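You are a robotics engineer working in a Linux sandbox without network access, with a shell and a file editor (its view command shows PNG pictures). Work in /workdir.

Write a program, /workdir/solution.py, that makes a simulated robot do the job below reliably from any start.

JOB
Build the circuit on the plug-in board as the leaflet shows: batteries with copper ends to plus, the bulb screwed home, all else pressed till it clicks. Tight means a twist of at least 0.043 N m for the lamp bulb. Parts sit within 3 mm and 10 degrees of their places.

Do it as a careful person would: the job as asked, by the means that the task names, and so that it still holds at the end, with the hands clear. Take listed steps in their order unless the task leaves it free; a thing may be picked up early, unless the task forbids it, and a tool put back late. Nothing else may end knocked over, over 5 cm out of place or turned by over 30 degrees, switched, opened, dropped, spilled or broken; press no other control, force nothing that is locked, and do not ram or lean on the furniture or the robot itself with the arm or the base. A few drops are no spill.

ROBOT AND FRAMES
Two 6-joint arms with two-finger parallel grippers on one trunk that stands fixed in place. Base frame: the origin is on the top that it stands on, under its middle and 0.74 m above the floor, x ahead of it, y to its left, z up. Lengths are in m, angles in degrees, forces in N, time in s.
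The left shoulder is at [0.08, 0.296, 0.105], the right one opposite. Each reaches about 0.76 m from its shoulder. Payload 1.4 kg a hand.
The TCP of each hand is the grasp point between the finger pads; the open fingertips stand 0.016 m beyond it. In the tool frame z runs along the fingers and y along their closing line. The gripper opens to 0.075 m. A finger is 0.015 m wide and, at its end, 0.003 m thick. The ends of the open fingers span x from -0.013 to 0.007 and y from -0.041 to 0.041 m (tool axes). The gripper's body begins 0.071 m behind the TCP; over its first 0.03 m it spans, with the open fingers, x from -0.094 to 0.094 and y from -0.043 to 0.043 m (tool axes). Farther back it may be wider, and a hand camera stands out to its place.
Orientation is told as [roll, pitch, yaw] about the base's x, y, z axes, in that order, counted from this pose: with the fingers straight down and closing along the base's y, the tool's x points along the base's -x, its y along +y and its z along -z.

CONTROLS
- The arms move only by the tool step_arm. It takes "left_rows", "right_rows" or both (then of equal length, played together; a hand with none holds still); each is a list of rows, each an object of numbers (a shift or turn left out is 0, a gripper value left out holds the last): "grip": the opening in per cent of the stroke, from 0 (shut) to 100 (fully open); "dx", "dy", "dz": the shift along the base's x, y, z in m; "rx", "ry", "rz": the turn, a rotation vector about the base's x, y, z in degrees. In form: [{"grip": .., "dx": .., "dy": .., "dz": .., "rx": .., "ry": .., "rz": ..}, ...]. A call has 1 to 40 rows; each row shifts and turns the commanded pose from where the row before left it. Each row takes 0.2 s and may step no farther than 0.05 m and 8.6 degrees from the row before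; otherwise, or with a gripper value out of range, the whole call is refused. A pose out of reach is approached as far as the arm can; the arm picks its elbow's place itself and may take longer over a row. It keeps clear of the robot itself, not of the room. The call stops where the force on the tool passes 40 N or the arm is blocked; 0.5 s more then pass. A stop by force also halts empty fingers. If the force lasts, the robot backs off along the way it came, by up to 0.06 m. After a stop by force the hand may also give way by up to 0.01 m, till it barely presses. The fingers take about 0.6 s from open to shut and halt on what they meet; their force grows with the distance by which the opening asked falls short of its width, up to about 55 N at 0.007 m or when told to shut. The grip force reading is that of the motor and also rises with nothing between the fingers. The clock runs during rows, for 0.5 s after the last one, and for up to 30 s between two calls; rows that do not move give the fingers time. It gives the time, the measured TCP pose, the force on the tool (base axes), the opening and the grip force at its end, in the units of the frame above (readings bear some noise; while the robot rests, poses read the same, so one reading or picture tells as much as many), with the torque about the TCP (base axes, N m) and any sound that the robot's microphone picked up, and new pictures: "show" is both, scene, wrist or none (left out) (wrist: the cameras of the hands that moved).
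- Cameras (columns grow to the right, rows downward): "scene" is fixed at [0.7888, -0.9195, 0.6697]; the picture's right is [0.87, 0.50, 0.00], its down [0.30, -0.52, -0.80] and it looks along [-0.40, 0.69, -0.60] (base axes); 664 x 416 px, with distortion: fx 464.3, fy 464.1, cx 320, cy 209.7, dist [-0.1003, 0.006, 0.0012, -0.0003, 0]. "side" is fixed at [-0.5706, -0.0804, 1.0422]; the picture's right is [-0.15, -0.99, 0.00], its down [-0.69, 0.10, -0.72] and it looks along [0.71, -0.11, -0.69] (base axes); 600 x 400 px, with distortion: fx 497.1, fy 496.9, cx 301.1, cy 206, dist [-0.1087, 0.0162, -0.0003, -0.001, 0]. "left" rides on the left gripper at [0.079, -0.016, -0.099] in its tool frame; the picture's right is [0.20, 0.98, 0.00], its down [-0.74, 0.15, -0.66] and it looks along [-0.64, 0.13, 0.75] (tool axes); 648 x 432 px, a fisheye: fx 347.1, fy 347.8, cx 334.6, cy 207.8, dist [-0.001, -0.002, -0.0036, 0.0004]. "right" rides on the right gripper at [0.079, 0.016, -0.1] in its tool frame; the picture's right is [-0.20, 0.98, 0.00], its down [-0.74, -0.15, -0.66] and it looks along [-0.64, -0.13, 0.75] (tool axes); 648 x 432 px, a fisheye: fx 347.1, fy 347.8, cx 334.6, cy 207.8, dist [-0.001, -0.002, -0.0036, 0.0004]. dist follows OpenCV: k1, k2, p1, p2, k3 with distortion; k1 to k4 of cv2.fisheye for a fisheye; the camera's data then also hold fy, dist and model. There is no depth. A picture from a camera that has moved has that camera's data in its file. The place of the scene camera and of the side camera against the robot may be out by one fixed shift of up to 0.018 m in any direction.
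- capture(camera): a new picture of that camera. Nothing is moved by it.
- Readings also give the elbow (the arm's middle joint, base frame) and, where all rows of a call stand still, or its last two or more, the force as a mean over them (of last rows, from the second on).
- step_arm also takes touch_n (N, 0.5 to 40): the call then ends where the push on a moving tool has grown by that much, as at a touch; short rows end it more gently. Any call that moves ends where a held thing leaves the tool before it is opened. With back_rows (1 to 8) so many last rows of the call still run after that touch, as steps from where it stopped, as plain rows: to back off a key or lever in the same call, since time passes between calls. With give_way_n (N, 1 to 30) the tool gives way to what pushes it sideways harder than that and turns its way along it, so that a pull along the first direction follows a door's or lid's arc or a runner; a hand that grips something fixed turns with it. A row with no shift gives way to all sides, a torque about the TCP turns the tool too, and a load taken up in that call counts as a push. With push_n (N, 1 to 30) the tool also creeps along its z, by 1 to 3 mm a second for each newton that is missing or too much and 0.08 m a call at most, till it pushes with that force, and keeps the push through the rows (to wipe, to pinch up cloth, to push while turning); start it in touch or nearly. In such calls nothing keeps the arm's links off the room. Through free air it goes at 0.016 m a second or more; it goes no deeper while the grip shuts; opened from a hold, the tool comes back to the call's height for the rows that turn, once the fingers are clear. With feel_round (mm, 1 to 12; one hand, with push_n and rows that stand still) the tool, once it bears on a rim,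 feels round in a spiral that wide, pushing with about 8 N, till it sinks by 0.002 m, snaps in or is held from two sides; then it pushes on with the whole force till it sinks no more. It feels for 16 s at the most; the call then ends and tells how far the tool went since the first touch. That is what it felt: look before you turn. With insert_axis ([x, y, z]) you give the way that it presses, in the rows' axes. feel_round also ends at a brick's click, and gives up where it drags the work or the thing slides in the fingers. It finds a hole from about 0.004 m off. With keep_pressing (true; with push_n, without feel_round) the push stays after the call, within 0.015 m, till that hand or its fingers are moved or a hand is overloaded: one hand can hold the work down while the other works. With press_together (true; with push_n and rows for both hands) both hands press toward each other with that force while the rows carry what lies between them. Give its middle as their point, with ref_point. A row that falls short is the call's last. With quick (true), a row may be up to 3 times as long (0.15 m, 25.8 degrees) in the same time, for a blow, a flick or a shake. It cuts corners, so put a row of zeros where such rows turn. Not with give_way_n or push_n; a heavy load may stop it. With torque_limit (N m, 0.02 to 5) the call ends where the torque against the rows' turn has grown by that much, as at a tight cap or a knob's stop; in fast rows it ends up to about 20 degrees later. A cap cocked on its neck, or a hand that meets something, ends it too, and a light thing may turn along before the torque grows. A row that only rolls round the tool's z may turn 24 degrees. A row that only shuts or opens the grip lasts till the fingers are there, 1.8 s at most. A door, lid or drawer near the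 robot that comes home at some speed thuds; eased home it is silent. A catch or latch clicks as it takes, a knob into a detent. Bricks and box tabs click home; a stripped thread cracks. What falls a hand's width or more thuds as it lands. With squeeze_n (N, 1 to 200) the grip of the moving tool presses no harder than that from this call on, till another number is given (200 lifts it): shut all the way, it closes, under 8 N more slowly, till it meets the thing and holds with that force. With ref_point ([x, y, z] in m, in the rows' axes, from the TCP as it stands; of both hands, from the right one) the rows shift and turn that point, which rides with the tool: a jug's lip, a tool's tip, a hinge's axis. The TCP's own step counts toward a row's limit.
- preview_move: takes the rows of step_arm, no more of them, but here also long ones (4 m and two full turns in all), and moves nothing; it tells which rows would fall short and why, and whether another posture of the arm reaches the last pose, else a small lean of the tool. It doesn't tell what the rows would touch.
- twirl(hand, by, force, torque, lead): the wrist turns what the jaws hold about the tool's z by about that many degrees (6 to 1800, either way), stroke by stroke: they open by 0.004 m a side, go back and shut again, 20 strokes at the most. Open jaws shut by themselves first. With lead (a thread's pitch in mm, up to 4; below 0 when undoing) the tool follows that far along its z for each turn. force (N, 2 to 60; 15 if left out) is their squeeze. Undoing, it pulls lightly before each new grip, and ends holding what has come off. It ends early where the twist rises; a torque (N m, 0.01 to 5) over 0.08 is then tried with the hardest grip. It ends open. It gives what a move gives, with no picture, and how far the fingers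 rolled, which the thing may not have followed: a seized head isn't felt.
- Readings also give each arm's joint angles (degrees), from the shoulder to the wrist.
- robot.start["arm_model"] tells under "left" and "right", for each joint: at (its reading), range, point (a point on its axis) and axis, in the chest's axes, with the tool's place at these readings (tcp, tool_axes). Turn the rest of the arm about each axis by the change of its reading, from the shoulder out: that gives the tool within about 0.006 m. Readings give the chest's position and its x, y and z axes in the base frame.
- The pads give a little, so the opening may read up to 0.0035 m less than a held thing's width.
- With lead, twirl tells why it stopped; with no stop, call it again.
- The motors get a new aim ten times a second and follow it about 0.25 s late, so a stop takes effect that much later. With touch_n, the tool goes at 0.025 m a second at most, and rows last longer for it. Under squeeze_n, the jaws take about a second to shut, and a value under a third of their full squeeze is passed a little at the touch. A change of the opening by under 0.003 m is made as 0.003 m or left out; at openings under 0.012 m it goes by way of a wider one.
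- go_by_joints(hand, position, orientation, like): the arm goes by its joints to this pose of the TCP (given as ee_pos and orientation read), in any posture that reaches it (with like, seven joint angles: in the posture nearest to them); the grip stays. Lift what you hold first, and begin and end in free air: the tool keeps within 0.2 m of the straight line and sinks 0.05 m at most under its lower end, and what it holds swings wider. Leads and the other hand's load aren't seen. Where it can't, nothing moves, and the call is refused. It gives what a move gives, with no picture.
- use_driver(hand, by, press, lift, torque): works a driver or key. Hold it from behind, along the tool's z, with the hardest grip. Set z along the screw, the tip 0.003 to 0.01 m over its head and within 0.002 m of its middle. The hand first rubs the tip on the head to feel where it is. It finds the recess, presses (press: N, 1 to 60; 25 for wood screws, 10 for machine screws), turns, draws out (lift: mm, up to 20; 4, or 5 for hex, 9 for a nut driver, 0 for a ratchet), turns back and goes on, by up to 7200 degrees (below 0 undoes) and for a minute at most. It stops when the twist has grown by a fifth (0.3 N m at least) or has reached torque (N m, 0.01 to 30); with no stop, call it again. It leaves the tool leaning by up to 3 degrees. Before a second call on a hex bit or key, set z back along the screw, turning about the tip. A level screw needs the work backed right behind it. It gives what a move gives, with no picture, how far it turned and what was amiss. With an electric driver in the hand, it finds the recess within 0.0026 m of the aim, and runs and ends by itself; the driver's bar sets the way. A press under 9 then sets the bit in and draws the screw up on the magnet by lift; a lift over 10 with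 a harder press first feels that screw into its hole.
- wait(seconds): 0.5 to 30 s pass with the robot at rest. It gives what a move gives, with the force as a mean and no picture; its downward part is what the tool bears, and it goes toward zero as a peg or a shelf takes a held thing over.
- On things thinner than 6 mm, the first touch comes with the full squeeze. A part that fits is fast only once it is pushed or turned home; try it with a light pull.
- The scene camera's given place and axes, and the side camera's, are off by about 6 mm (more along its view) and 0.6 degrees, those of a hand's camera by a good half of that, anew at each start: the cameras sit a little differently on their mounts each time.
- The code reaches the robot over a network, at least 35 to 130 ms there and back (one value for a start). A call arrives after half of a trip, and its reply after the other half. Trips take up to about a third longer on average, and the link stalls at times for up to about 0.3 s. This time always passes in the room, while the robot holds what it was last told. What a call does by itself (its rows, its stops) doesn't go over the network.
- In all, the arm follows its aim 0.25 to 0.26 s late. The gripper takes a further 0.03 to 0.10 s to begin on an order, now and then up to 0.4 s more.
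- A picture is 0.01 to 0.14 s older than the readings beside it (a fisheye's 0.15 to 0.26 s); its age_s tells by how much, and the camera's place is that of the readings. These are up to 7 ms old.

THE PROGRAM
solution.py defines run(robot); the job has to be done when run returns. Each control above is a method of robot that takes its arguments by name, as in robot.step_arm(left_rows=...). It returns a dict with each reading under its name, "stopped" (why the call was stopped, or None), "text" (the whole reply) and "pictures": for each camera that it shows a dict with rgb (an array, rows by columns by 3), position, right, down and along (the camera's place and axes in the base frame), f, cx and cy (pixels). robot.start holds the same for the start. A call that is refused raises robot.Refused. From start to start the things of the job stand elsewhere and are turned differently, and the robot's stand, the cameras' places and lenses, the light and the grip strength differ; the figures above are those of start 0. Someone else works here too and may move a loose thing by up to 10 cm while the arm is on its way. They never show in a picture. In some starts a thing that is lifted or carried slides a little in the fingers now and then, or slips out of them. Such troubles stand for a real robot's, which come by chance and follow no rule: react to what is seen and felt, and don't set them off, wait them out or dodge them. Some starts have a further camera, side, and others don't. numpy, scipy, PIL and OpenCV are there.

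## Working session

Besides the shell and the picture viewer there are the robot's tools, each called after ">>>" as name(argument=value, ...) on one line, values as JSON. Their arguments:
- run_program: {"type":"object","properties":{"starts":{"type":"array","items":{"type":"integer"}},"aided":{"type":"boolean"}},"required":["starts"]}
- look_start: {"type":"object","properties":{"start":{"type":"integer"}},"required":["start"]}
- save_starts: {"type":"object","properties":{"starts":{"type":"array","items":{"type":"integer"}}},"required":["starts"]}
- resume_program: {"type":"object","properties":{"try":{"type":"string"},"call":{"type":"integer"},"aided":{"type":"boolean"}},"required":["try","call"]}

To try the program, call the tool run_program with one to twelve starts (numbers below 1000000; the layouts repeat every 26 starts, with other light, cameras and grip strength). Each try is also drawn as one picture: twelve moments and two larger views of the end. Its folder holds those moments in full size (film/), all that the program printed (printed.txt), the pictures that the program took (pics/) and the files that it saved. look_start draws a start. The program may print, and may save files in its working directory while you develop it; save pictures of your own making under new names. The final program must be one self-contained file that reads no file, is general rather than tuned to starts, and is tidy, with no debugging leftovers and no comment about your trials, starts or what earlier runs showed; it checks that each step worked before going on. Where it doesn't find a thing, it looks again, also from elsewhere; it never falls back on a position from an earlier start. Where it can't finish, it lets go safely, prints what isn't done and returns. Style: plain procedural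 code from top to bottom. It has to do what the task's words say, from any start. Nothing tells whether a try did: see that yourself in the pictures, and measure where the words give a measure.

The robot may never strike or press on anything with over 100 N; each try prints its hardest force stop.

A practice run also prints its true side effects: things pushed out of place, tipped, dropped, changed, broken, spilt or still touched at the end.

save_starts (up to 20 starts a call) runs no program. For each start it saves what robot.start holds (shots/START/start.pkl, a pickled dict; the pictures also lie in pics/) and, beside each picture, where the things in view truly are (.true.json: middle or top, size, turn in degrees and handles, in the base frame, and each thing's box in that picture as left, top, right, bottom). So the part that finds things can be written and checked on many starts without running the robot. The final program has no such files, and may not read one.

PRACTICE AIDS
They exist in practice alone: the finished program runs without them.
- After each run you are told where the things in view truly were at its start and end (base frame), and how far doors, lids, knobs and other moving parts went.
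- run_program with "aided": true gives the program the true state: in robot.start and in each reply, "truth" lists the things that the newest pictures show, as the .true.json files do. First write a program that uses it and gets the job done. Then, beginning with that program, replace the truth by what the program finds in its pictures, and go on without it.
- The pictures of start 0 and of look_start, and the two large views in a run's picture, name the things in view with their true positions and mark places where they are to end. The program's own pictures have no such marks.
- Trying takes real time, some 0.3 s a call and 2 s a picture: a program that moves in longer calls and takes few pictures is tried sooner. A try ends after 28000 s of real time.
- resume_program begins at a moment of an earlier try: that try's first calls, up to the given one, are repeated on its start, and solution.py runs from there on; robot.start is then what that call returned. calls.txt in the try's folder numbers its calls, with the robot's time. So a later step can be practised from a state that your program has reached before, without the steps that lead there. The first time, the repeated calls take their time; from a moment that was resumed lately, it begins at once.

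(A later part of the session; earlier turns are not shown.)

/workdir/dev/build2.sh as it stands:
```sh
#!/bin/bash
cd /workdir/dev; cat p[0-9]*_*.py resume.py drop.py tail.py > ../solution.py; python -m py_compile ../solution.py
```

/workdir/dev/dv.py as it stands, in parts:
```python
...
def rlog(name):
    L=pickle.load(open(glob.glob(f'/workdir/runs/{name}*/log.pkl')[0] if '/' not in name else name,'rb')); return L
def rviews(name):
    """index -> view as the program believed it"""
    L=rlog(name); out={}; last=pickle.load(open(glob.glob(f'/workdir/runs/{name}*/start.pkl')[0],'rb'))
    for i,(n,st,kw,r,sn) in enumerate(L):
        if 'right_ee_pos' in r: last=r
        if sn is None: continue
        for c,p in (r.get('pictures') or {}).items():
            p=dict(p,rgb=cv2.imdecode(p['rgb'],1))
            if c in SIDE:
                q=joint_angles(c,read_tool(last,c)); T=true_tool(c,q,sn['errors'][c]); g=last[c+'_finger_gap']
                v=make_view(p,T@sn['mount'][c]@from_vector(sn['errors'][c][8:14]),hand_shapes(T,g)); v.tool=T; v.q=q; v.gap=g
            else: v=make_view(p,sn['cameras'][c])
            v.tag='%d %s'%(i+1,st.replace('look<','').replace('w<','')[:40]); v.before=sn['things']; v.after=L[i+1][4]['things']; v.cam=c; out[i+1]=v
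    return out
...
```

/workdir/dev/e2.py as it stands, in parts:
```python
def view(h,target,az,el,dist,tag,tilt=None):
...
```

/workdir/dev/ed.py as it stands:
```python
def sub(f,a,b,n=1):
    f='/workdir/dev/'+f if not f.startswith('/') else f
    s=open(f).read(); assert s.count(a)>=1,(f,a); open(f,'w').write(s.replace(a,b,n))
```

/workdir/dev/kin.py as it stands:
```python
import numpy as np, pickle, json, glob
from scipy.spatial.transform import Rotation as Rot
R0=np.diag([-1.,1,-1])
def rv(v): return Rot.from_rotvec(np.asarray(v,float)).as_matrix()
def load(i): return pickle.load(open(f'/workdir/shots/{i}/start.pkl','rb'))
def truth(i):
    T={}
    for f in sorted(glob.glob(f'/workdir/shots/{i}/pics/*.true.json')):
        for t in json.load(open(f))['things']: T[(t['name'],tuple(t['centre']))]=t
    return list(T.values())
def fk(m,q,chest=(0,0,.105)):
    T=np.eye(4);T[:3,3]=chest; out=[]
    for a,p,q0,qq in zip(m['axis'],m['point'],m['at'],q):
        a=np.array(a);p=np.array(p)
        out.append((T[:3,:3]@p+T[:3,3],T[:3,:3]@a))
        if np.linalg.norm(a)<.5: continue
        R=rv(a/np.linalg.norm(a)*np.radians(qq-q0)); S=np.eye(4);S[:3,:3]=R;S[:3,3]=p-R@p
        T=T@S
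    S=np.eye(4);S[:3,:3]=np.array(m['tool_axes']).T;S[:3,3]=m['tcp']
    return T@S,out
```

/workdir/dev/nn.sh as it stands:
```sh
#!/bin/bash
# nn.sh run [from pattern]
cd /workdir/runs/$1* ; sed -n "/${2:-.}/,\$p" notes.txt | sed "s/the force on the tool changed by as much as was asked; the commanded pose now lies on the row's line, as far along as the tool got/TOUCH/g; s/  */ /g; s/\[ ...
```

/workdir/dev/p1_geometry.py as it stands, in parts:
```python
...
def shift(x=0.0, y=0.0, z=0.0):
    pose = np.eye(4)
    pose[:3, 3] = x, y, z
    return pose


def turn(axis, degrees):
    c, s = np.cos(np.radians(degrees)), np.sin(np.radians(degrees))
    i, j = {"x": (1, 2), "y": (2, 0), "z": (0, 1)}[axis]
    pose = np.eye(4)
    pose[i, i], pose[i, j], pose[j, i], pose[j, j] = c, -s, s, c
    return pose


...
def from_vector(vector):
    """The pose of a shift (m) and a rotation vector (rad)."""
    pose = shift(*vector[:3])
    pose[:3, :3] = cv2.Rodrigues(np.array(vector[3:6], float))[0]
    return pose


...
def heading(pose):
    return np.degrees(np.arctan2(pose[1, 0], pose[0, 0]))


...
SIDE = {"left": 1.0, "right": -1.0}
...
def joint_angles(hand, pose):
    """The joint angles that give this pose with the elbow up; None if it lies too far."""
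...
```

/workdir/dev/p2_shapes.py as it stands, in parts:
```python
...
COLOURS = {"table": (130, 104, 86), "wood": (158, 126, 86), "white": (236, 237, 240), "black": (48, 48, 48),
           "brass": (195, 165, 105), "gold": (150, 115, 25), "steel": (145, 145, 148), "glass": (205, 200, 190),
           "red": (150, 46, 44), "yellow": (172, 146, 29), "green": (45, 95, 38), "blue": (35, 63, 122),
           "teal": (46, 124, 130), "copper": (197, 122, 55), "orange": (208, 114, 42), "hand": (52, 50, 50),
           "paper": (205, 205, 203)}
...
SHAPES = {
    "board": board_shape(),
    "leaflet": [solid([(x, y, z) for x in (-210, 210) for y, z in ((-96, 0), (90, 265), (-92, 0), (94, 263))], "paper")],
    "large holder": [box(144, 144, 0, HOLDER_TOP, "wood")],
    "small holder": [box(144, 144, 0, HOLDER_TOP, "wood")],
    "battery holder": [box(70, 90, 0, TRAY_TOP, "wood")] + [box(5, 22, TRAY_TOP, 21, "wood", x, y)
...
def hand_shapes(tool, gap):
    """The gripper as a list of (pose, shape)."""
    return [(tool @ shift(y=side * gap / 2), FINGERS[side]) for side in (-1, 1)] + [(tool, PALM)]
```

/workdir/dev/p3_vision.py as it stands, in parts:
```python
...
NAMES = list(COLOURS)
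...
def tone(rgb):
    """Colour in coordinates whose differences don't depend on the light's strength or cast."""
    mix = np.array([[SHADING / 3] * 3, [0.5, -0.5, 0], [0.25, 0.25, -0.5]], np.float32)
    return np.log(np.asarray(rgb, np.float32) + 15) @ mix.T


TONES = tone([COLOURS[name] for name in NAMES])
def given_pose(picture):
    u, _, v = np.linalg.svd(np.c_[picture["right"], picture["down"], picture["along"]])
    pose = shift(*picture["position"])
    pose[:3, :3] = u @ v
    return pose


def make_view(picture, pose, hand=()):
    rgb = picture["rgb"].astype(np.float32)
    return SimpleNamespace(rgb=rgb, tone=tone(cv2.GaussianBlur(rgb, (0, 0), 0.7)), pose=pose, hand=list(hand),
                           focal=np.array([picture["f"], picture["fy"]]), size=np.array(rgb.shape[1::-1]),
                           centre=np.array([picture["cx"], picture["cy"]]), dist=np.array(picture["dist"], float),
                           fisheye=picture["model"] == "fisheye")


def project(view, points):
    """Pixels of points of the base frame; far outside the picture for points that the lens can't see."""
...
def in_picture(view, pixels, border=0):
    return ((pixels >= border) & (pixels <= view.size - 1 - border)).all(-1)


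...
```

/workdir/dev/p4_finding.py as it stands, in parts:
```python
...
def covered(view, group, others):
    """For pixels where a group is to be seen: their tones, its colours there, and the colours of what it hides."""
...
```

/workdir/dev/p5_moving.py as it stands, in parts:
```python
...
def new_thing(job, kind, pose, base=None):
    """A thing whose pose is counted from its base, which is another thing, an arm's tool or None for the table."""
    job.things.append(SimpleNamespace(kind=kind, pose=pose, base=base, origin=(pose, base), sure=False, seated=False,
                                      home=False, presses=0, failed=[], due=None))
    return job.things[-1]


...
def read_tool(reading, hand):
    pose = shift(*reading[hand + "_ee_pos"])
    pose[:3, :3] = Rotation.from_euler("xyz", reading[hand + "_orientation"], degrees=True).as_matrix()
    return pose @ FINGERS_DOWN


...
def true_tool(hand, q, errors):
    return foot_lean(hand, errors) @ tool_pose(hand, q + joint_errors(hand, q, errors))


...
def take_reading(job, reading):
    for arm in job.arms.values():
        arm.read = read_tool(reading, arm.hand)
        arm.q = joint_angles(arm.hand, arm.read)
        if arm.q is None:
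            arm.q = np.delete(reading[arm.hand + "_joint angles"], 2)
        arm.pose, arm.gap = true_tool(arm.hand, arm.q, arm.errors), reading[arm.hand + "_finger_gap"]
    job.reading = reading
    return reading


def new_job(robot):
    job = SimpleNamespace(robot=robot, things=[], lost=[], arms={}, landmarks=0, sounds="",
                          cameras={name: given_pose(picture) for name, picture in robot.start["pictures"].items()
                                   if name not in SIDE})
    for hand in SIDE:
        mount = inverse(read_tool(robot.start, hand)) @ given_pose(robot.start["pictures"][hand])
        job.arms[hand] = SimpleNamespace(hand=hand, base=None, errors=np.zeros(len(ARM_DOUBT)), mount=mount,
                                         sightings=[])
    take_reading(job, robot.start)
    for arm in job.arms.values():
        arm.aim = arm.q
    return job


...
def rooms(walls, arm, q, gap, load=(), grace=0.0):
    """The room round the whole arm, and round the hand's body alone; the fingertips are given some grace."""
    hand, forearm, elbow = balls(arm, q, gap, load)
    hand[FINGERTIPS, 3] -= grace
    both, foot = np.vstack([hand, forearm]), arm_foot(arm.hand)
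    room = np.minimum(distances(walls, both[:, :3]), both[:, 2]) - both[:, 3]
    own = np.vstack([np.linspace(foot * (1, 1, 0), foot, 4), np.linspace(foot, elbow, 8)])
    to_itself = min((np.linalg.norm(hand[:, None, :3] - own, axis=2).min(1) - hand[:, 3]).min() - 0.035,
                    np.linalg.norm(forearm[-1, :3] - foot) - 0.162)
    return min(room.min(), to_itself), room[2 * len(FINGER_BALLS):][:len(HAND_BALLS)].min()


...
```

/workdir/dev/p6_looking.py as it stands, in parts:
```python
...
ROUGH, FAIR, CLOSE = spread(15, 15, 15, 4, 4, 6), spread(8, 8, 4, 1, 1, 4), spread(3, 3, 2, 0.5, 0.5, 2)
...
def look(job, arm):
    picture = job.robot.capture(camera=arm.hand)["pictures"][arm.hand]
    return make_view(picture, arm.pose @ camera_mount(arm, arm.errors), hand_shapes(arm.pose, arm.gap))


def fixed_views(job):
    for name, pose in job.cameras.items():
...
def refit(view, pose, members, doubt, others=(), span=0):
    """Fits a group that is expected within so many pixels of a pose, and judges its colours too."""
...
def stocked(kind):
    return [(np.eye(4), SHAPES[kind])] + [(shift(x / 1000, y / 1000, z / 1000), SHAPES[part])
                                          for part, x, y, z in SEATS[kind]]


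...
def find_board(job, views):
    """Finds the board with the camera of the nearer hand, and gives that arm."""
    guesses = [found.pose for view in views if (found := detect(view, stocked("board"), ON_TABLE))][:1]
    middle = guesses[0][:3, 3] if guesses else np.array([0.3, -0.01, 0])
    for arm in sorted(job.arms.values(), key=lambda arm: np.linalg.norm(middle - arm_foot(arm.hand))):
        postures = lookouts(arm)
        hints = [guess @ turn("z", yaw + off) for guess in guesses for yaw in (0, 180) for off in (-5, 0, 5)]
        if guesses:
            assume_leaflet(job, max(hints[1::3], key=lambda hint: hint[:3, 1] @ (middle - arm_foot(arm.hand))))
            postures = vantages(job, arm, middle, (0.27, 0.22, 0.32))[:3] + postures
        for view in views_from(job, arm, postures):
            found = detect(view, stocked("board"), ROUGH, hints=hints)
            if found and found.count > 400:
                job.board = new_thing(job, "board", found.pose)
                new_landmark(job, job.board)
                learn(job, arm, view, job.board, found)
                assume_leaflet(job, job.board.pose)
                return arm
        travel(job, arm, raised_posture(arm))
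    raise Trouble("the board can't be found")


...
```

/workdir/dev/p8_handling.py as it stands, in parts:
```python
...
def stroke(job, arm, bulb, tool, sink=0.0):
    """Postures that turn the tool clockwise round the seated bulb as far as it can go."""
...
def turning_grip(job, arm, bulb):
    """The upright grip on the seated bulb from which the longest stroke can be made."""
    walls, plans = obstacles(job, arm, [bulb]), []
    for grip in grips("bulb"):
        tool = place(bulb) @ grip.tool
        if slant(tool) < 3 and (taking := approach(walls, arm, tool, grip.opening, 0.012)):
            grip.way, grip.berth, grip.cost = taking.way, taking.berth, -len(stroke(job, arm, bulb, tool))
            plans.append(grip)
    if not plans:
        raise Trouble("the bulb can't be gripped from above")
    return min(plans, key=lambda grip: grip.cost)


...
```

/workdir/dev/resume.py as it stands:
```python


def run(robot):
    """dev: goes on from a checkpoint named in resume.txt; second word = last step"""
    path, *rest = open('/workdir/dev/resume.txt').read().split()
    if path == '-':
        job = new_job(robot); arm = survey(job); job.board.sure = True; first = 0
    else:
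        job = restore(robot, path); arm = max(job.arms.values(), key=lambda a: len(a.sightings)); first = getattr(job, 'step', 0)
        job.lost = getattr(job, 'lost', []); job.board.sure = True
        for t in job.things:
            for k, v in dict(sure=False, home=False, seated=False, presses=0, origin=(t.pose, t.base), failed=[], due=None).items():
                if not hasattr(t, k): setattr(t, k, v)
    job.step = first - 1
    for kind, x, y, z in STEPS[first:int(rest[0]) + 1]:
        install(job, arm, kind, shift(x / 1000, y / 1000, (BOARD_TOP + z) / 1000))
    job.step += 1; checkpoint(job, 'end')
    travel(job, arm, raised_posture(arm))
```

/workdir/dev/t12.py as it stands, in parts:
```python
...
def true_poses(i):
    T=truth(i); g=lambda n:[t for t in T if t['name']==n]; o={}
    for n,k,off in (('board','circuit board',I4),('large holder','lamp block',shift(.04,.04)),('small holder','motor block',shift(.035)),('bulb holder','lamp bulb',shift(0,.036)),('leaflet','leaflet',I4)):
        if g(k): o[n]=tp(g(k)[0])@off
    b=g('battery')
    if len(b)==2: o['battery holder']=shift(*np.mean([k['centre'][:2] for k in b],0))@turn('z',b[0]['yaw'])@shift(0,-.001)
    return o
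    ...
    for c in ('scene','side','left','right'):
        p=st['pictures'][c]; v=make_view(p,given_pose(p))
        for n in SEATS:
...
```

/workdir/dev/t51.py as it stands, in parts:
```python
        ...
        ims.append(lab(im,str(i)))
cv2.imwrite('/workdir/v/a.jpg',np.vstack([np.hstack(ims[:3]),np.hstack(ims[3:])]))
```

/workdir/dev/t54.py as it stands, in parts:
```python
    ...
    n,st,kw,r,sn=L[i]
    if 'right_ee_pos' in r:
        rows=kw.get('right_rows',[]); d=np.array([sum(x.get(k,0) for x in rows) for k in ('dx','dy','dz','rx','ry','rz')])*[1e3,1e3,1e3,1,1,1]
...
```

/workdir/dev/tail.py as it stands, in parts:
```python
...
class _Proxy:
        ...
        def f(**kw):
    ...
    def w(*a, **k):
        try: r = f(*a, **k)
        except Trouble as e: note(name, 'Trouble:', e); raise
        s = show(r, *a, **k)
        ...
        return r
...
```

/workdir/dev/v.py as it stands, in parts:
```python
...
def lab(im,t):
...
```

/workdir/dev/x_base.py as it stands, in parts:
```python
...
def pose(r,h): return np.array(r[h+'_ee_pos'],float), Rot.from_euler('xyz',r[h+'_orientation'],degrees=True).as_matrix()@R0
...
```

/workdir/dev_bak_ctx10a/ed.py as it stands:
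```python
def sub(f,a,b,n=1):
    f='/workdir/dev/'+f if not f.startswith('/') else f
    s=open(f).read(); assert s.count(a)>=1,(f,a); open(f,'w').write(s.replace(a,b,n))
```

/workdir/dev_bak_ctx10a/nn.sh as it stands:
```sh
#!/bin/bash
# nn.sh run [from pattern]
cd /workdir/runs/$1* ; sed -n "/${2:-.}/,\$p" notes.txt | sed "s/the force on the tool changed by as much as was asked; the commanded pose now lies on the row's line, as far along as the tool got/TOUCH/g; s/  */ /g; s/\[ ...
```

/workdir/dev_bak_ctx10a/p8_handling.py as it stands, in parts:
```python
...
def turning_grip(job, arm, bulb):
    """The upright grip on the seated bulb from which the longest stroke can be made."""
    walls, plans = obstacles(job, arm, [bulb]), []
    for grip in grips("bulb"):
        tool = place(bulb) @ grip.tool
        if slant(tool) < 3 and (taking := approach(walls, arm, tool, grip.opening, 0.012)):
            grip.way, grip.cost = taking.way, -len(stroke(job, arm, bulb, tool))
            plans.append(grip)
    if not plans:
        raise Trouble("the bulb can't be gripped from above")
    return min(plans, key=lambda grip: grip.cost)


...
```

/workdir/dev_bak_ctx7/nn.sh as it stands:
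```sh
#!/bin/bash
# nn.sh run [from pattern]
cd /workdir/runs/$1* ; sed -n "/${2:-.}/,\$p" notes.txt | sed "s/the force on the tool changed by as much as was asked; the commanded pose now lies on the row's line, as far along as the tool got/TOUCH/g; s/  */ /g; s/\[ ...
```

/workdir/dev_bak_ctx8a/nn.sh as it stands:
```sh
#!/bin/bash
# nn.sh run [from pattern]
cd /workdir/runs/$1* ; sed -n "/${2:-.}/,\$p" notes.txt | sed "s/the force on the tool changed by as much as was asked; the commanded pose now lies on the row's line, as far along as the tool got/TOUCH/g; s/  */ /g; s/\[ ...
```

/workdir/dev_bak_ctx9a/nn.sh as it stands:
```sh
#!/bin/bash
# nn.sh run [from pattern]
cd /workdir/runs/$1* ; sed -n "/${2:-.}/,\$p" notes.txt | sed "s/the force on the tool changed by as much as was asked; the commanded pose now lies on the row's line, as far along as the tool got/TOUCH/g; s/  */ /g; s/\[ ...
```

```bash
cd /workdir/dev && python - <<'EOF'
from ed import sub
s=open('p8_handling.py').read()
if 'grip.way, grip.berth, grip.cost = taking.way, taking.berth, -len' not in s:
    sub('p8_handling.py',"grip.way, grip.cost = taking.way, -len(stroke(job, arm, bulb, tool))","grip.way, grip.berth, grip.cost = taking.way, taking.berth, -len(stroke(job, arm, bulb, tool))")
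EOF
grep -n "taking.berth" p*.py; ./nn.sh 032_start357 . 150 | grep -v "wrist None" | tail -n +10 | head -50
```

```text
p7_gripping.py:100:            grip.way, grip.berth, grip.cost = taking.way, taking.berth, cost
p8_handling.py:202:            grip.way, grip.berth, grip.cost = taking.way, taking.berth, -len(stroke(job, arm, bulb, tool))
31 t56 learn board [396.2 -168.22 -0.15] -28.2 share 0.78 1046 col 0.8 [0. 0.07 0.45 2.38 -0.04 -2.04]
33 t59 learn board [396.53 -169.05 0.44] -28.29 share 0.6 1082 col 0.56 [0. -0.01 0.56 2.34 -0.07 -1.97]
33 t59 detect board fixed [415.04 -174.25 -0.05] -28.46 share 0.74 317 col 0.59
33 t59 detect board fixed [410.49 -149.02 0. ] -28.78 share 0.55 198 col 0.7
33 t59 detect leaflet fixed [604.08 -23.42 0. ] -42.17 share 0.48 192 col 0.9
33 t59 detect leaflet fixed None
33 t59 detect large holder fixed [592.11 -304.12 -0.02] -42.72 share 0.76 148 col 0.74
35 t65 detect large holder wrist [593.44 -304.28 -0.03] -42.73 share 0.61 413 col 0.63
35 t65 follow large holder [1.21 0.78 -0.06 -0.03 0.1 -0.02] 0.61 414 0.64 z -0.06
35 t65 learn large holder [593.53 -304.37 -0.06] -42.74 share 0.61 414 col 0.64 [0. -0.01 0.55 2.34 -0.07 -1.97]
35 t65 detect small holder fixed None
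35 t65 detect battery holder fixed [475.1 -441.63 0. ] -27.0 share 0.84 56 col 0.91
35 t65 detect bulb holder fixed None
35 t65 detect small holder fixed None
35 t65 detect battery holder fixed None
35 t65 detect bulb holder fixed None
35 t65 detect small holder wrist [188.26 -29.26 -0.71] -40.06 share 0.76 365 col 0.86
37 t70 follow small holder [-2.62 -0.8 -0.54 0.32 0.25 -0.43] 0.72 591 0.82 z -0.54
37 t70 learn small holder [185.74 -28.18 -0.54] -40.49 share 0.72 591 col 0.82 [0. -0.28 0.5 2.41 -0.05 -2.01]
37 t70 detect battery holder wrist [472.46 -438.33 1.57] -26.68 share 0.6 128 col 0.82
37 t70 detect battery holder wrist [471.95 -436.18 3.81] -26.82 share 0.58 111 col 0.76
37 t70 detect battery holder wrist [476.5 -445.99 -1.11] -26.4 share 0.78 121 col 0.82
40 t78 detect battery holder fixed [475.26 -441.79 0. ] -27.36 share 0.88 57 col 0.91
40 t78 detect bulb holder fixed None
40 t78 detect battery holder fixed None
40 t78 detect bulb holder fixed None
46 t88 detect battery holder wrist [592.12 -316.34 2.81] 137.16 share 0.61 66 col 0.67
48 t92 detect battery holder wrist [466.29 -438.74 2.81] -27.11 share 0.65 127 col 0.77
50 t96 detect battery holder wrist [472.23 -428.14 3.89] -20.69 share 0.51 92 col 0.8
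52 t99 detect battery holder wrist [605.64 -332.9 1.59] 137.24 share 0.5 58 col 0.61
54 t102 detect bulb holder wrist [169.62 136.63 -0.89] -45.74 share 0.94 220 col 0.88
56 t104 follow bulb holder [-1. -0.23 -1.17 0.23 0.31 -0.02] 0.82 303 0.91 z -1.17
56 t104 learn bulb holder [168.76 137.19 -1.17] -45.76 share 0.82 303 col 0.91 [0. -0.21 0.24 2.48 -0.11 -1.95]
61 t109 ! play<move<w<travel {'left hand out of reach, approached as far as the arm can': 'row 11 (row 11: joint 4 at its end (1 is at the shoulder); 
62 t112 ! play<move<w<travel {'left hand out of reach, approached as far as the arm can': 'row 2 (row 2: joint 4 at its end (1 is at the shoulder); sh
63 t114 ! play<move<w<travel {'left hand out of reach, approached as far as the arm can': 'row 1 (row 1: joint 4 at its end (1 is at the shoulder); sh
64 t115 ! play<move<w<travel {'left hand out of reach, approached as far as the arm can': 'row 1 (row 1: joint 4 at its end (1 is at the shoulder); sh
65 t116 ! play<move<w<travel {'left hand out of reach, approached as far as the arm can': 'row 1 (row 1: joint 4 at its end (1 is at the shoulder); sh
```

```bash
cd /workdir/dev && for r in 336 342; do echo == $r; ./nn.sh 032_start$r . 150 | grep -E "drag|Trouble|take|install|insert |checkpoint" | grep -v "move insert" | cut -c1-120; done
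```

```text
== 336
30 t68 checkpoint step0
39 t112 take lamp gap 21.1 miss [1.37 0. -0.16 0. 0.05 0. ]
46 t123 drag large holder wanted [-112.58 -65. 0. 0. 0. 0. ] off [5.64 2.62 0.27 -0.17 0.56 3.25]
54 t136 take battery gap 12.8 miss [-4.01 0. -1.92 0. -0.59 0. ]
64 t154 insert battery slant 55.51 [0.11 0.12 6.05 0.29 0.2 -0.2 ] F [1.1 1.9 1.9]
75 t167 take battery gap 13.2 miss [-0.49 0. -0.03 0. 0.24 0. ]
80 t172 install battery DONE
80 t172 checkpoint step1
88 t195 take motor gap 21.1 miss [0.62 0. 1.14 0. -0.08 0. ]
95 t206 drag small holder wanted [17.5 30.31 0. 0. 0. 0. ] off [-0.28 -1.62 0.22 -0.17 -0.04 -3.45]
102 t222 take lamp gap 21.1 miss [-1.01 0. -0.48 0. -0.45 0. ]
110 t232 drag large holder wanted [-30.31 -17.5 0. 0. 0. 0. ] off [9.12 4.53 1.05 0.03 -0.02 1.32]
115 t240 take Trouble: the battery needs another grip
115 t240 advance Trouble: the battery needs another grip
122 t260 take link gap 21.1 miss [-0.88 0. -0.05 0. -0.27 0. ]
129 t270 drag small holder wanted [24.75 24.75 0. 0. 0. 0. ] off [-1.12 -1.25 0.23 -0.17 0.14 2.33]
137 t284 take battery gap 12.9 miss [-6.92 -0. -1.65 -0. -1.35 -0. ]
140 t291 insert Trouble: the battery has slid in the fingers
140 t291 advance Trouble: the battery has slid in the fingers
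160 t323 take battery gap 13.0 miss [-0.08 0. -0.35 0. 0.13 0. ]
168 t335 insert battery slant 1.08 [-2.16 0.94 8.94 0.71 0.33 -0.07] F [1.5 0.8 2.9]
173 t340 install battery DONE
173 t340 checkpoint step2
180 t350 take lamp gap 21.0 miss [1.21 0. -0.55 0. 0.1 0. ]
187 t362 drag large holder wanted [128.13 75.7 -0.41 0.04 -0.67 -4.34] off [-5.21 -7.2 -0.94 0.02 0.16 -2.99]
194 t373 take link gap 21.2 miss [-0.31 0. -1.02 0. -0.09 0. ]
201 t386 drag small holder wanted [-40.85 -52.18 -0.44 0.34 -0.09 1.11] off [6.2 1.97 -0.61 0.39 -0.24 -3.28]
208 t397 take switch gap 21.2 miss [-1.47 0. 0.24 0. -0.02 0. ]
216 t407 insert switch slant 20.17 [-0.27 0.14 4.31 0.32 0.11 -0.16] F [0.5 0. 0.8]
227 t419 take switch gap 21.1 miss [-0.88 0. 0.85 0. 0.48 0. ]
233 t426 install switch DONE
233 t426 checkpoint step3
240 t434 take lamp gap 21.2 miss [1.38 0. 0.79 0. 0.34 0. ]
255 t450 insert lamp slant 9.84 [-0.12 0.04 3.23 -0.06 0.02 -0.11] F [0.8 1. 0.9]
261 t457 install lamp DONE
261 t457 checkpoint step4
268 t469 take link gap 21.1 miss [0.19 -0. -0.01 0. -0.14 0. ]
283 t485 insert link slant 0.31 [0.55 -0.06 3.71 0.13 -0.23 0.19] F [-0.8 0.4 1. ]
289 t491 install link DONE
289 t491 checkpoint step5
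297 t503 take link gap 21.1 miss [1.02 0. 1.9 0. 0.23 0. ]
312 t521 insert link slant 19.97 [0.8 -0.4 2.95 -0.27 0.12 -0.1 ] F [-5. -0.4 0.5]
323 t532 take link gap 21.1 miss [0.21 0. 0.43 0. 0.25 0. ]
328 t537 install link DONE
328 t537 checkpoint step6
335 t550 take motor gap 21.1 miss [-0.44 0. -1.82 0. 0.05 0. ]
343 t563 insert motor slant 0.3 [1. 0.37 2.69 0.01 0.2 0.1 ] F [-0.5 1. 0.7]
349 t569 install motor DONE
349 t569 checkpoint step7
356 t582 take buzzer gap 21.1 miss [1.43 -0. 0.39 0. 0.02 0. ]
364 t595 insert buzzer slant 0.21 [-0.26 -0.19 3.3 0.14 0.04 0.18] F [-0.2 0.7 0.4]
370 t601 install buzzer DONE
370 t601 checkpoint step8
378 t611 take link gap 21.1 miss [-1.11 0. 0.07 0. 0.07 0. ]
386 t625 insert link slant 30.04 [0.26 0.63 4.02 0.22 0. -0. ] F [0.3 0.2 0.5]
398 t640 take link gap 21.2 miss [0.11 0. 0.85 0. 0.06 0. ]
404 t646 install link DONE
404 t646 checkpoint step9
414 t669 take bulb gap 18.5 miss [-0.39 -0. 0.45 0. 0.08 -0. ]
419 t676 insert Trouble: the bulb has slid in the fingers
419 t676 advance Trouble: the bulb has slid in the fingers
426 t685 insert bulb slant 6.23 [1.54 2.19 2.42 0.27 0.03 0.3 ] F [1.1 1. 2.1]
435 t703 checkpoint fail
== 342
39 t80 checkpoint step0
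49 t97 take battery gap 13.0 miss [-2.05 -0. -0.59 -0. 0.04 -0. ]
54 t106 insert Trouble: the battery has slid in the fingers
54 t106 advance Trouble: the battery has slid in the fingers
61 t116 insert battery slant 57.18 [0.36 0.87 4.72 0.69 -0.21 -0.25] F [0.1 0.7 0.6]
72 t129 take battery gap 13.2 miss [1.24 0. 0.87 0. 0.31 0. ]
79 t138 install battery DONE
79 t138 checkpoint step1
87 t150 take battery gap 13.4 miss [-1.22 -0. 0.03 -0. -0.11 -0. ]
90 t156 insert Trouble: the battery has slid in the fingers
90 t156 advance Trouble: the battery has slid in the fingers
108 t181 take battery gap 13.0 miss [-0.32 0. 0.56 0. -0.08 0. ]
116 t192 insert battery slant 0.41 [-0.39 -0.48 5.31 0.19 0.05 -0. ] F [2. 1.1 1.4]
121 t197 install battery DONE
121 t197 checkpoint step2
131 t210 take switch gap 21.4 miss [0.92 0. -3.94 0. -0.03 0. ]
146 t226 insert switch slant 5.28 [0.41 -0.39 2.43 0.02 -0.15 -0.25] F [0.6 0.2 1. ]
152 t234 install switch DONE
152 t234 checkpoint step3
160 t243 take lamp gap 21.2 miss [-0.44 0. -1.29 0. 0.04 0. ]
168 t252 insert lamp slant 0.21 [1.12 -0.29 4.66 -0.05 -0.03 -0.05] F [0.3 0.2 0.3]
174 t259 install lamp DONE
174 t259 checkpoint step4
183 t273 take link gap 21.2 miss [-0.18 0. 1.14 -0. -0.1 0. ]
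191 t287 insert link slant 0.12 [-0.25 -0.53 2.12 -0.06 0.13 0.04] F [-0.4 1.1 0.9]
197 t293 install link DONE
197 t293 checkpoint step5
205 t302 take link gap 21.2 miss [-0.85 0. -1.15 0. -0.22 0. ]
220 t319 insert link slant 0.29 [0.22 -0.73 3.54 -0.05 0.07 0.29] F [0.6 -0.3 -0.2]
226 t326 install link DONE
226 t326 checkpoint step6
234 t338 take motor gap 21.2 miss [-0.92 0. 2.79 0. -0.22 0. ]
242 t352 insert motor slant 0.35 [-0.59 -0.17 4.99 0.27 -0.06 -0.28] F [-0.2 -1.2 -0.3]
248 t359 install motor DONE
248 t359 checkpoint step7
255 t371 take buzzer gap 21.2 miss [-0.05 0. 0.26 0. 0.44 0. ]
270 t392 insert buzzer slant 0.53 [-0.17 -0.85 3.53 0.42 0.08 0.15] F [0.1 1. 0.2]
276 t398 install buzzer DONE
276 t398 checkpoint step8
284 t407 take link gap 21.2 miss [0.78 0. 0.24 0. 0.44 0. ]
292 t421 insert link slant 14.74 [0.29 -0.47 6.28 0.34 -0.07 -0.02] F [-0.1 0.5 0.8]
303 t436 take link gap 21.2 miss [0.18 0. 0.02 0. 0.06 0. ]
309 t443 install link DONE
309 t443 checkpoint step9
318 t463 take bulb gap 18.4 miss [0.79 -0. 1.48 -0. 0.12 0. ]
326 t480 insert bulb slant 9.34 [-0.36 0.88 2.69 0.83 0.32 -0.27] F [2.3 0.3 1. ]
336 t502 checkpoint fail
```

```bash
cd /workdir/dev && ./nn.sh 032_start357 . 260 | head -12; ./nn.sh 032_start357 "^61 " 400 | head -3; cat > t55.py <<'EOF'
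from dv import *
import sys
L=rlog(sys.argv[1]); np.set_printoptions(precision=0); h=sys.argv[2]
for a in sys.argv[3:]:
  lo,hi=map(int,a.split('-'))
  for i in range(lo-1,hi):
    n,st,kw,r,sn=L[i]
    if h+'_ee_pos' in r: print(i+1,st.replace('w<','')[:50],len(kw.get(h+'_rows',[])),'q',np.delete(r[h+'_joint angles'],2),np.array(r[h+'_ee_pos'])*1e3,str(r['stopped'] or '')[:60])
    else: print(i+1,n,kw,st.replace('w<','')[:50])
EOF
python t55.py 032_start357 right 1-20; python t55.py 032_start357 left 57-68
```

```text
4 t6 detect board fixed [415.04 -174.25 -0.05] -28.46 share 0.74 317 col 0.59
4 t6 detect board fixed [410.49 -149.02 0. ] -28.78 share 0.55 198 col 0.7
6 t10 detect board wrist None
8 t14 detect board wrist None
10 t18 detect board wrist None
12 t22 detect board wrist None
14 t26 detect board wrist None
16 t29 detect board wrist None
19 t37 detect board wrist [407.25 -186.44 14.45] -26.31 share 0.73 1250 col 0.69
19 t37 learn board [407.25 -186.44 14.45] -26.31 share 0.73 1250 col 0.69 [0. -0.04 0.74 2.66 1.16 -0.49]
21 t42 learn board [401.42 -164.93 4.88] -26.62 share 0.62 1041 col 0.55 [0. 0.32 0.8 2.4 0.16 -1.66]
23 t45 learn board [396.6 -164.93 -1.33] -27.71 share 0.59 1110 col 0.63 [0. 0.54 0.26 2.55 -0.13 -1.69]
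61 t109 ! play<move<w<travel {'left hand out of reach, approached as far as the arm can': 'row 11 (row 11: joint 4 at its end (1 is at the shoulder); short by 0.02 m and 6.0 degrees)'}
62 t112 ! play<move<w<travel {'left hand out of reach, approached as far as the arm can': 'row 2 (row 2: joint 4 at its end (1 is at the shoulder); short by 0.018 m and 4.0 degrees)'}
63 t114 ! play<move<w<travel {'left hand out of reach, approached as far as the arm can': 'row 1 (row 1: joint 4 at its end (1 is at the shoulder); short by 0.011 m and 1.0 degrees)'}
1 play<move<survey<run<run<<module> 0 q [ 0. 26. 73. 82. 90.  0.] [ 398. -297.  120.] 
2 play<move<survey<run<run<<module> 12 q [ -1. -14.  44.  81.  89.  -0.] [ 293. -300.  480.] 
3 capture {'camera': 'scene'} fixed_views<survey<run<run<<module><_run_code<_run
4 capture {'camera': 'side'} fixed_views<survey<run<run<<module><_run_code<_run
5 play<move<travel<views_from<find_board<survey 11 q [16.  7. 94. 67. 89. -3.] [ 362. -213.  135.] 
6 capture {'camera': 'right'} look<views_from<find_board<survey<run<run<<module>
7 play<move<travel<views_from<find_board<survey 4 q [20.  7. 94. 67. 94. 20.] [ 352. -189.  132.] 
8 capture {'camera': 'right'} look<views_from<find_board<survey<run<run<<module>
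9 play<move<travel<views_from<find_board<survey 6 q [ 14.  10.  89.  69.  85. -25.] [ 377. -226.  138.] 
10 capture {'camera': 'right'} look<views_from<find_board<survey<run<run<<module>
11 play<move<travel<views_from<find_board<survey 6 q [ -1. -18. 114.  77.  89.  -1.] [ 237. -302.  149.] 
12 capture {'camera': 'right'} look<views_from<find_board<survey<run<run<<module>
13 play<move<travel<views_from<find_board<survey 5 q [ 29. -17. 113.  76.  90.   0.] [ 217. -211.  148.] 
14 capture {'camera': 'right'} look<views_from<find_board<survey<run<run<<module>
15 play<move<travel<views_from<find_board<survey 5 q [ 60. -17. 113.  77.  90.   0.] [ 152. -144.  150.] 
16 capture {'camera': 'right'} look<views_from<find_board<survey<run<run<<module>
17 play<move<travel<find_board<survey<run 10 q [ 58. -14.  42.  82.  89.  -1.] [ 179. -104.  482.] 
18 play<move<travel<views_from<find_board<survey 0 q [ 58. -14.  42.  82.  89.  -1.] [ 179. -104.  483.] 
19 capture {'camera': 'left'} look<views_from<find_board<survey<run<run<<module>
20 play<move<travel<views_from<study_board<survey 0 q [ 58. -14.  42.  82.  89.  -1.] [ 179. -104.  483.] 
57 play<move<travel<views_from<search_views<find_hold 5 q [ 24. -21. 108.  79.  88.  -4.] [226. 226. 179.] 
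58 capture {'camera': 'left'} look<views_from<search_views<find_holders<survey<r
59 play<move<travel<views_from<search_views<find_hold 8 q [ 73. -23. 108.  79.  88.  -3.] [109. 127. 184.] 
60 capture {'camera': 'left'} look<views_from<search_views<find_holders<survey<r
61 play<move<travel<views_from<search_views<find_hold 23 q [106. -60. 109.  76. 109.  40.] [ 54. 182. 278.] 
62 play<move<travel<views_from<search_views<find_hold 40 q [108. -63. 106.  86. 102.  46.] [ 37. 223. 267.] 
63 play<move<travel<views_from<search_views<find_hold 19 q [122. -59. 103.  84. 114.  53.] [ 41. 204. 292.] 
64 play<move<travel<views_from<search_views<find_hold 25 q [121. -59. 102.  84. 113.  52.] [ 41. 204. 291.] 
65 play<move<travel<views_from<search_views<find_hold 40 q [116. -61. 104.  85. 110.  49.] [ 46. 211. 285.] 
66 play<move<travel<views_from<search_views<find_hold 1 q [116. -61. 104.  85. 110.  49.] [ 46. 211. 285.] 
67 play<move<withdrarun<run<<module> 5 q [117. -50. 107.  87. 112.  51.] [ 38. 190. 248.] 
68 play<move<travel<withdrarun<run 0 q [117. -50. 107.  87. 112.  51.] [ 37. 189. 249.] 
```

```bash
cd /workdir/dev && cat > t56.py <<'EOF'
from dv import *
V=rviews('032_start357')
ims=[lab(np.uint8(V[i].rgb[:,:,::-1]).copy(),V[i].tag[:12]) for i in (6,19)]
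cv2.imwrite('/workdir/v/a.jpg',np.hstack(ims))
B=shift(.406,-.166)@turn('z',-28)
for i in (6,8,10,12,19,21,23):
    v=V[i]; m=stocked('board'); f=refit(v,B,m,ROUGH,span=70)
    t,own,_=covered(v,[(f.pose,SHAPES['board'])],[])
    print(i,f.pose[:3,3]*1e3,heading(f.pose),f.share,f.count,f.colour,{NAMES[k]:(np.median(t[own==k],0)-TONES[k]).round(3) for k in np.unique(own) if (own==k).sum()>30})
print(TONES[NAMES.index('white')])
EOF
python t56.py
```

```text
6 [ 411.3295 -167.3446   -2.828 ] -28.14948404521298 0.8606687898089171 1256 0.016129032258064516 {'white': array([-0.045, -0.099, -0.087], dtype=float32), 'black': array([ 0.26 , -0.122, -0.117], dtype=float32), 'brass': array([-0.037, -0.117, -0.139], dtype=float32)}
8 [ 411.41   -167.0564   -1.9802] -28.17171871088587 0.8409638554216867 1245 0.03260869565217391 {'white': array([-0.074, -0.099, -0.088], dtype=float32), 'black': array([ 0.163, -0.13 , -0.125], dtype=float32), 'brass': array([-0.06 , -0.118, -0.132], dtype=float32)}
10 [ 411.8829 -168.2633   -3.4061] -28.28689078309357 0.6909492273730684 1359 0.12164084138034284 {'white': array([ 0.006, -0.073, -0.031], dtype=float32), 'black': array([ 0.381, -0.111, -0.098], dtype=float32), 'brass': array([ 0.084, -0.119, -0.166], dtype=float32)}
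12 [ 409.4786 -173.2498   -5.3399] -28.160737637315833 0.8036739380022963 871 0.14583333333333334 {'white': array([-0.055, -0.098, -0.087], dtype=float32), 'black': array([ 0.075, -0.114, -0.106], dtype=float32)}
19 [ 407.2533 -186.436    14.4565] -26.3076268764807 0.7312 1250 0.6854352844930982 {'white': array([-0.046,  0.036,  0.059], dtype=float32), 'black': array([0.204, 0.035, 0.053], dtype=float32), 'steel': array([-0.108,  0.031,  0.055], dtype=float32)}
21 [ 401.4265 -164.9311    4.8748] -26.61634569246097 0.6157540826128722 1041 0.5473014233664892 {'white': array([-0.056,  0.037,  0.059], dtype=float32), 'black': array([-0.094,  0.048,  0.055], dtype=float32), 'steel': array([-0.151,  0.047,  0.078], dtype=float32)}
23 [ 396.5998 -164.9246   -1.3253] -27.707512069304094 0.5942290351668169 1109 0.6249774815348585 {'white': array([-0.045,  0.038,  0.058], dtype=float32), 'black': array([-0.003,  0.041,  0.053], dtype=float32), 'steel': array([-0.068,  0.034,  0.056], dtype=float32)}
[ 2.2128 -0.002  -0.0069]
```

View /workdir/v/a.jpg

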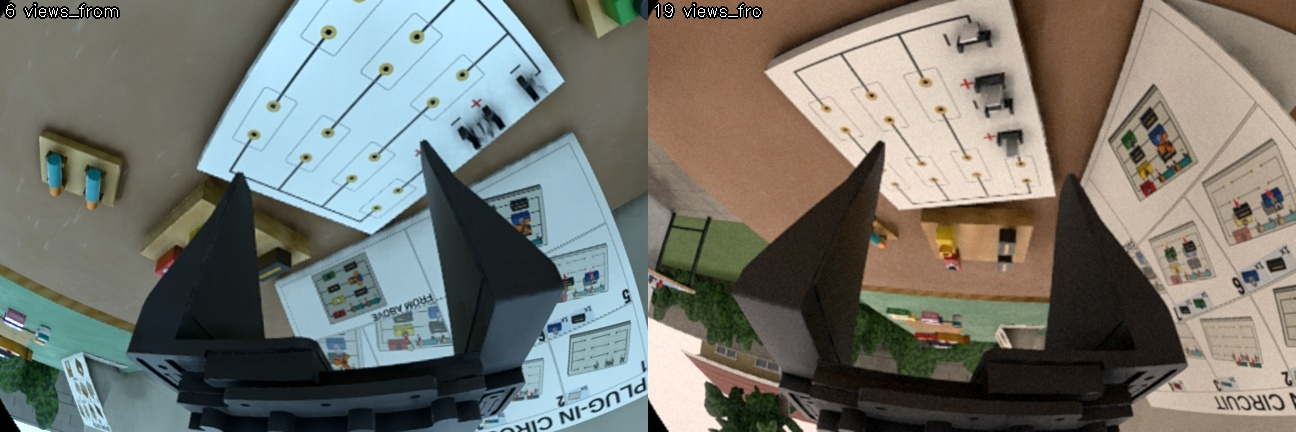

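```bash
cd /workdir/dev && cat > t57.py <<'EOF'
from t12 import *
import os
np.set_printoptions(precision=3)
def chroma(rgb): return tone(rgb)[...,1:]
def patch(rgb,q=.9):
    px=cv2.blur(rgb,(5,5)).reshape(-1,3); px=px[px.max(1)<248]; b=px.min(1); return np.median(px[b>np.quantile(b,q)],0)
def boardwhite(v,B):
    t,own,_=covered(v,[(B,SHAPES['board'])],[]); t=t[own==NAMES.index('white')]
    if len(t)<200: return None
    t=t[t[:,0]>np.quantile(t[:,0],.5)]; return np.median(t,0)
R={}
for i in range(26):
    st=load(i); B=true_poses(i)['board']
    for c in ('scene','side'):
        if c not in st['pictures']: continue
        p=st['pictures'][c]; v=make_view(p,given_pose(p)); w=boardwhite(v,B)
        if w is not None: R.setdefault(c,[]).append(np.r_[w,chroma(patch(v.rgb))-w[1:],chroma(patch(v.rgb,.97))-w[1:]])
for d in sorted(glob.glob('/workdir/runs/0[23]*')):
    n=os.path.basename(d)
    if n[:3] not in('024','026','029','030','032'): continue
    L=rlog(n); k=0
    B=[t[1] for t in L[-1][4]['things'] if t[0]=='board'][0]
    for i,(nm,st,kw,r,sn) in enumerate(L[:8]):
        for c,p in (r.get('pictures') or {}).items():
            rgb=cv2.imdecode(p['rgb'],1).astype('f4')
            if c in SIDE and not k:
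                k=1; last=[l[3] for l in L[:i] if 'right_ee_pos' in l[3]][-1]; E=L[-1][4]; q=joint_angles(c,read_tool(last,c)); T=true_tool(c,q,E['errors'][c])
                v=make_view(dict(p,rgb=rgb),T@E['mount'][c]@from_vector(E['errors'][c][8:14]),hand_shapes(T,.075)); w=boardwhite(v,B)
                if w is not None: R.setdefault('wrist',[]).append(np.r_[w,chroma(patch(rgb))-w[1:],chroma(patch(rgb,.97))-w[1:]])
for c,a in R.items():
    a=np.array(a); print(c,len(a),'\n mean',a.mean(0),'\n sd  ',a.std(0),'\n min ',a.min(0),'\n max ',a.max(0))
print(np.array(R['wrist'])[:,:5])
EOF
python t57.py
```

```text
scene 26 
 mean [ 2.197 -0.006  0.003  0.013  0.027  0.002 -0.001] 
 sd   [0.023 0.011 0.014 0.006 0.019 0.002 0.006] 
 min  [ 2.135 -0.024 -0.023  0.003  0.003 -0.001 -0.018] 
 max  [2.23  0.011 0.029 0.027 0.067 0.006 0.008]
side 26 
 mean [ 2.188 -0.006  0.003  0.016  0.038  0.004  0.001] 
 sd   [0.057 0.018 0.02  0.008 0.024 0.003 0.009] 
 min  [ 1.929 -0.044 -0.041  0.003 -0.002 -0.001 -0.015] 
 max  [2.238 0.039 0.062 0.03  0.072 0.011 0.015]
wrist 17 
 mean [ 2.165 -0.02  -0.01   0.     0.001 -0.     0.001] 
 sd   [0.043 0.022 0.023 0.001 0.003 0.001 0.002] 
 min  [ 2.089 -0.101 -0.094 -0.003 -0.    -0.003 -0.001] 
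 max  [ 2.239 -0.     0.014  0.001  0.009  0.002  0.007]
[[ 2.16  -0.008  0.012  0.    -0.   ]
 [ 2.089 -0.003  0.014  0.     0.001]
 [ 2.239 -0.     0.    -0.003  0.009]
 [ 2.206 -0.017 -0.02  -0.    -0.   ]
 [ 2.11  -0.028 -0.013  0.     0.   ]
 [ 2.139 -0.018 -0.007  0.     0.   ]
 [ 2.131 -0.018 -0.019  0.001  0.001]
 [ 2.237 -0.001  0.002  0.001  0.008]
 [ 2.209 -0.03  -0.016  0.     0.   ]
 [ 2.148 -0.009  0.006  0.     0.   ]
 [ 2.137 -0.019 -0.006  0.     0.   ]
 [ 2.136 -0.019 -0.006  0.     0.001]
 [ 2.145 -0.018 -0.008  0.     0.001]
 [ 2.162 -0.013 -0.     0.     0.   ]
 [ 2.232 -0.021 -0.011  0.001  0.001]
 [ 2.174 -0.101 -0.094  0.001  0.001]
 [ 2.154 -0.019 -0.011  0.    -0.   ]]
```

```bash
cd /workdir/dev && python - <<'EOF'
from ed import sub
sub('p3_vision.py','''def make_view(picture, pose, hand=()):
    rgb = picture["rgb"].astype(np.float32)
    return SimpleNamespace(rgb=rgb, tone=tone(cv2.GaussianBlur(rgb, (0, 0), 0.7)), pose=pose, hand=list(hand),
''','''def white_balance(rgb):
    """The gains that take the colour cast out of a picture whose brightest things are white."""
    pixels = cv2.blur(rgb, (5, 5)).reshape(-1, 3)
    pixels = pixels[pixels.max(1) < 248]
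    gains = COLOURS["white"] / np.median(pixels[pixels.min(1) >= np.quantile(pixels.min(1), 0.97)], axis=0)
    return gains / gains.min()


def make_view(picture, pose, hand=(), gains=None):
    gains = white_balance(picture["rgb"]) if gains is None else gains
    rgb = np.float32(np.minimum(picture["rgb"] * gains, 255) / gains.mean())
    return SimpleNamespace(rgb=rgb, tone=tone(cv2.GaussianBlur(rgb, (0, 0), 0.7)), pose=pose, hand=list(hand), gains=gains,
''')
sub('p6_looking.py',"hand_shapes(arm.pose, arm.gap))\n\n\ndef fixed","hand_shapes(arm.pose, arm.gap), arm.gains)\n\n\ndef fixed")
sub('p6_looking.py','''                job.board = new_thing(job, "board", found.pose)
''','''                job.board, arm.gains = new_thing(job, "board", found.pose), view.gains
''')
sub('p5_moving.py',"sightings=[])","gains=None, sightings=[])")
sub('p5_moving.py','''                    np.linalg.norm(forearm[-1, :3] - foot) - 0.162)
''','''                    np.linalg.norm(forearm[-1, :3] - foot) - 0.162,
                    (forearm[-1, :3] - foot) @ turn("z", -SIDE[arm.hand] * q[0])[:3, 0] - 0.04)
''')
sub('resume.py',"        for t in job.things:\n","        for a in job.arms.values(): a.gains = getattr(a, 'gains', np.ones(3))\n        for t in job.things:\n")
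sub('dv.py',"L=rlog(name); out={};","L=rlog(name); out={}; G={};")
sub('dv.py',"hand_shapes(T,g)); v.tool=T; v.q=q; v.gap=g","hand_shapes(T,g),G.get(c)); v.tool=T; v.q=q; v.gap=g; G.setdefault(c,v.gains)")
EOF
cat > t58.py <<'EOF'
from dv import *
import sys,os
np.set_printoptions(precision=3)
R={}
for n in sys.argv[1:]:
    V=rviews(n); acc={}
    for i,v in list(V.items())[::2]:
        if not v.fisheye: continue
        S=[(p,SHAPES[k]) for k,p,b in v.after if k!='leaflet']
        for j,(p,sh) in enumerate(S):
            if not in_picture(v,project(v,p[:3,3])) or np.linalg.norm(p[:3,3]-v.pose[:3,3])>.35: continue
            t,own,_=covered(v,[S[j]],S[:j]+S[j+1:])
            for k in np.unique(own):
                if (own==k).sum()>200: acc.setdefault(NAMES[k],[]).append(np.median(t[own==k],0)-TONES[k])
    for k,a in acc.items(): R.setdefault(k,[]).append(np.median(a,0))
    del V
for k,a in R.items(): print('%7s'%k,len(a),np.mean(a,0),np.std(a,0),np.min(a,0),np.max(a,0))
EOF
python t58.py 032_start336 032_start340 032_start342 032_start360 030_start317 026_start219 026_start227 024_start101 024_start106 024_start118 024_start120
```

```text
  white 11 [-0.069  0.     0.   ] [0.031 0.002 0.001] [-0.132 -0.002 -0.001] [-0.014  0.002  0.001]
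   wood 11 [-0.012 -0.001 -0.017] [0.046 0.004 0.008] [-0.065 -0.01  -0.036] [ 0.112  0.003 -0.003]
   gold 11 [-0.042  0.004  0.068] [0.067 0.01  0.05 ] [-0.099 -0.026 -0.07 ] [0.142 0.013 0.121]
 yellow 11 [ 0.013 -0.002 -0.094] [0.053 0.003 0.059] [-0.061 -0.01  -0.156] [0.122 0.004 0.065]
  black 11 [ 0.054 -0.015 -0.034] [0.054 0.016 0.019] [-0.011 -0.028 -0.055] [0.166 0.032 0.02 ]
  steel 11 [-0.076 -0.008 -0.024] [0.051 0.005 0.004] [-0.157 -0.018 -0.035] [ 0.023  0.002 -0.02 ]
   blue 11 [0.027 0.008 0.035] [0.048 0.038 0.032] [-0.043 -0.092 -0.049] [0.097 0.045 0.075]
  green 11 [ 0.029  0.037 -0.128] [0.074 0.028 0.034] [-0.102 -0.032 -0.168] [ 0.149  0.062 -0.057]
  glass 10 [-0.032  0.    -0.002] [0.064 0.005 0.006] [-0.179 -0.01  -0.012] [0.048 0.009 0.01 ]
 orange 10 [-0.063 -0.004 -0.007] [0.038 0.007 0.055] [-0.113 -0.016 -0.103] [0.008 0.005 0.086]
    red 11 [-0.004 -0.04  -0.032] [0.048 0.021 0.017] [-0.09  -0.077 -0.058] [ 0.081 -0.008  0.01 ]
   teal 11 [-0.002  0.014 -0.001] [0.038 0.036 0.02 ] [-0.067 -0.046 -0.035] [0.059 0.052 0.024]
 copper 11 [-0.059  0.002  0.011] [0.045 0.005 0.034] [-0.121 -0.008 -0.066] [-0.002  0.009  0.068]
```

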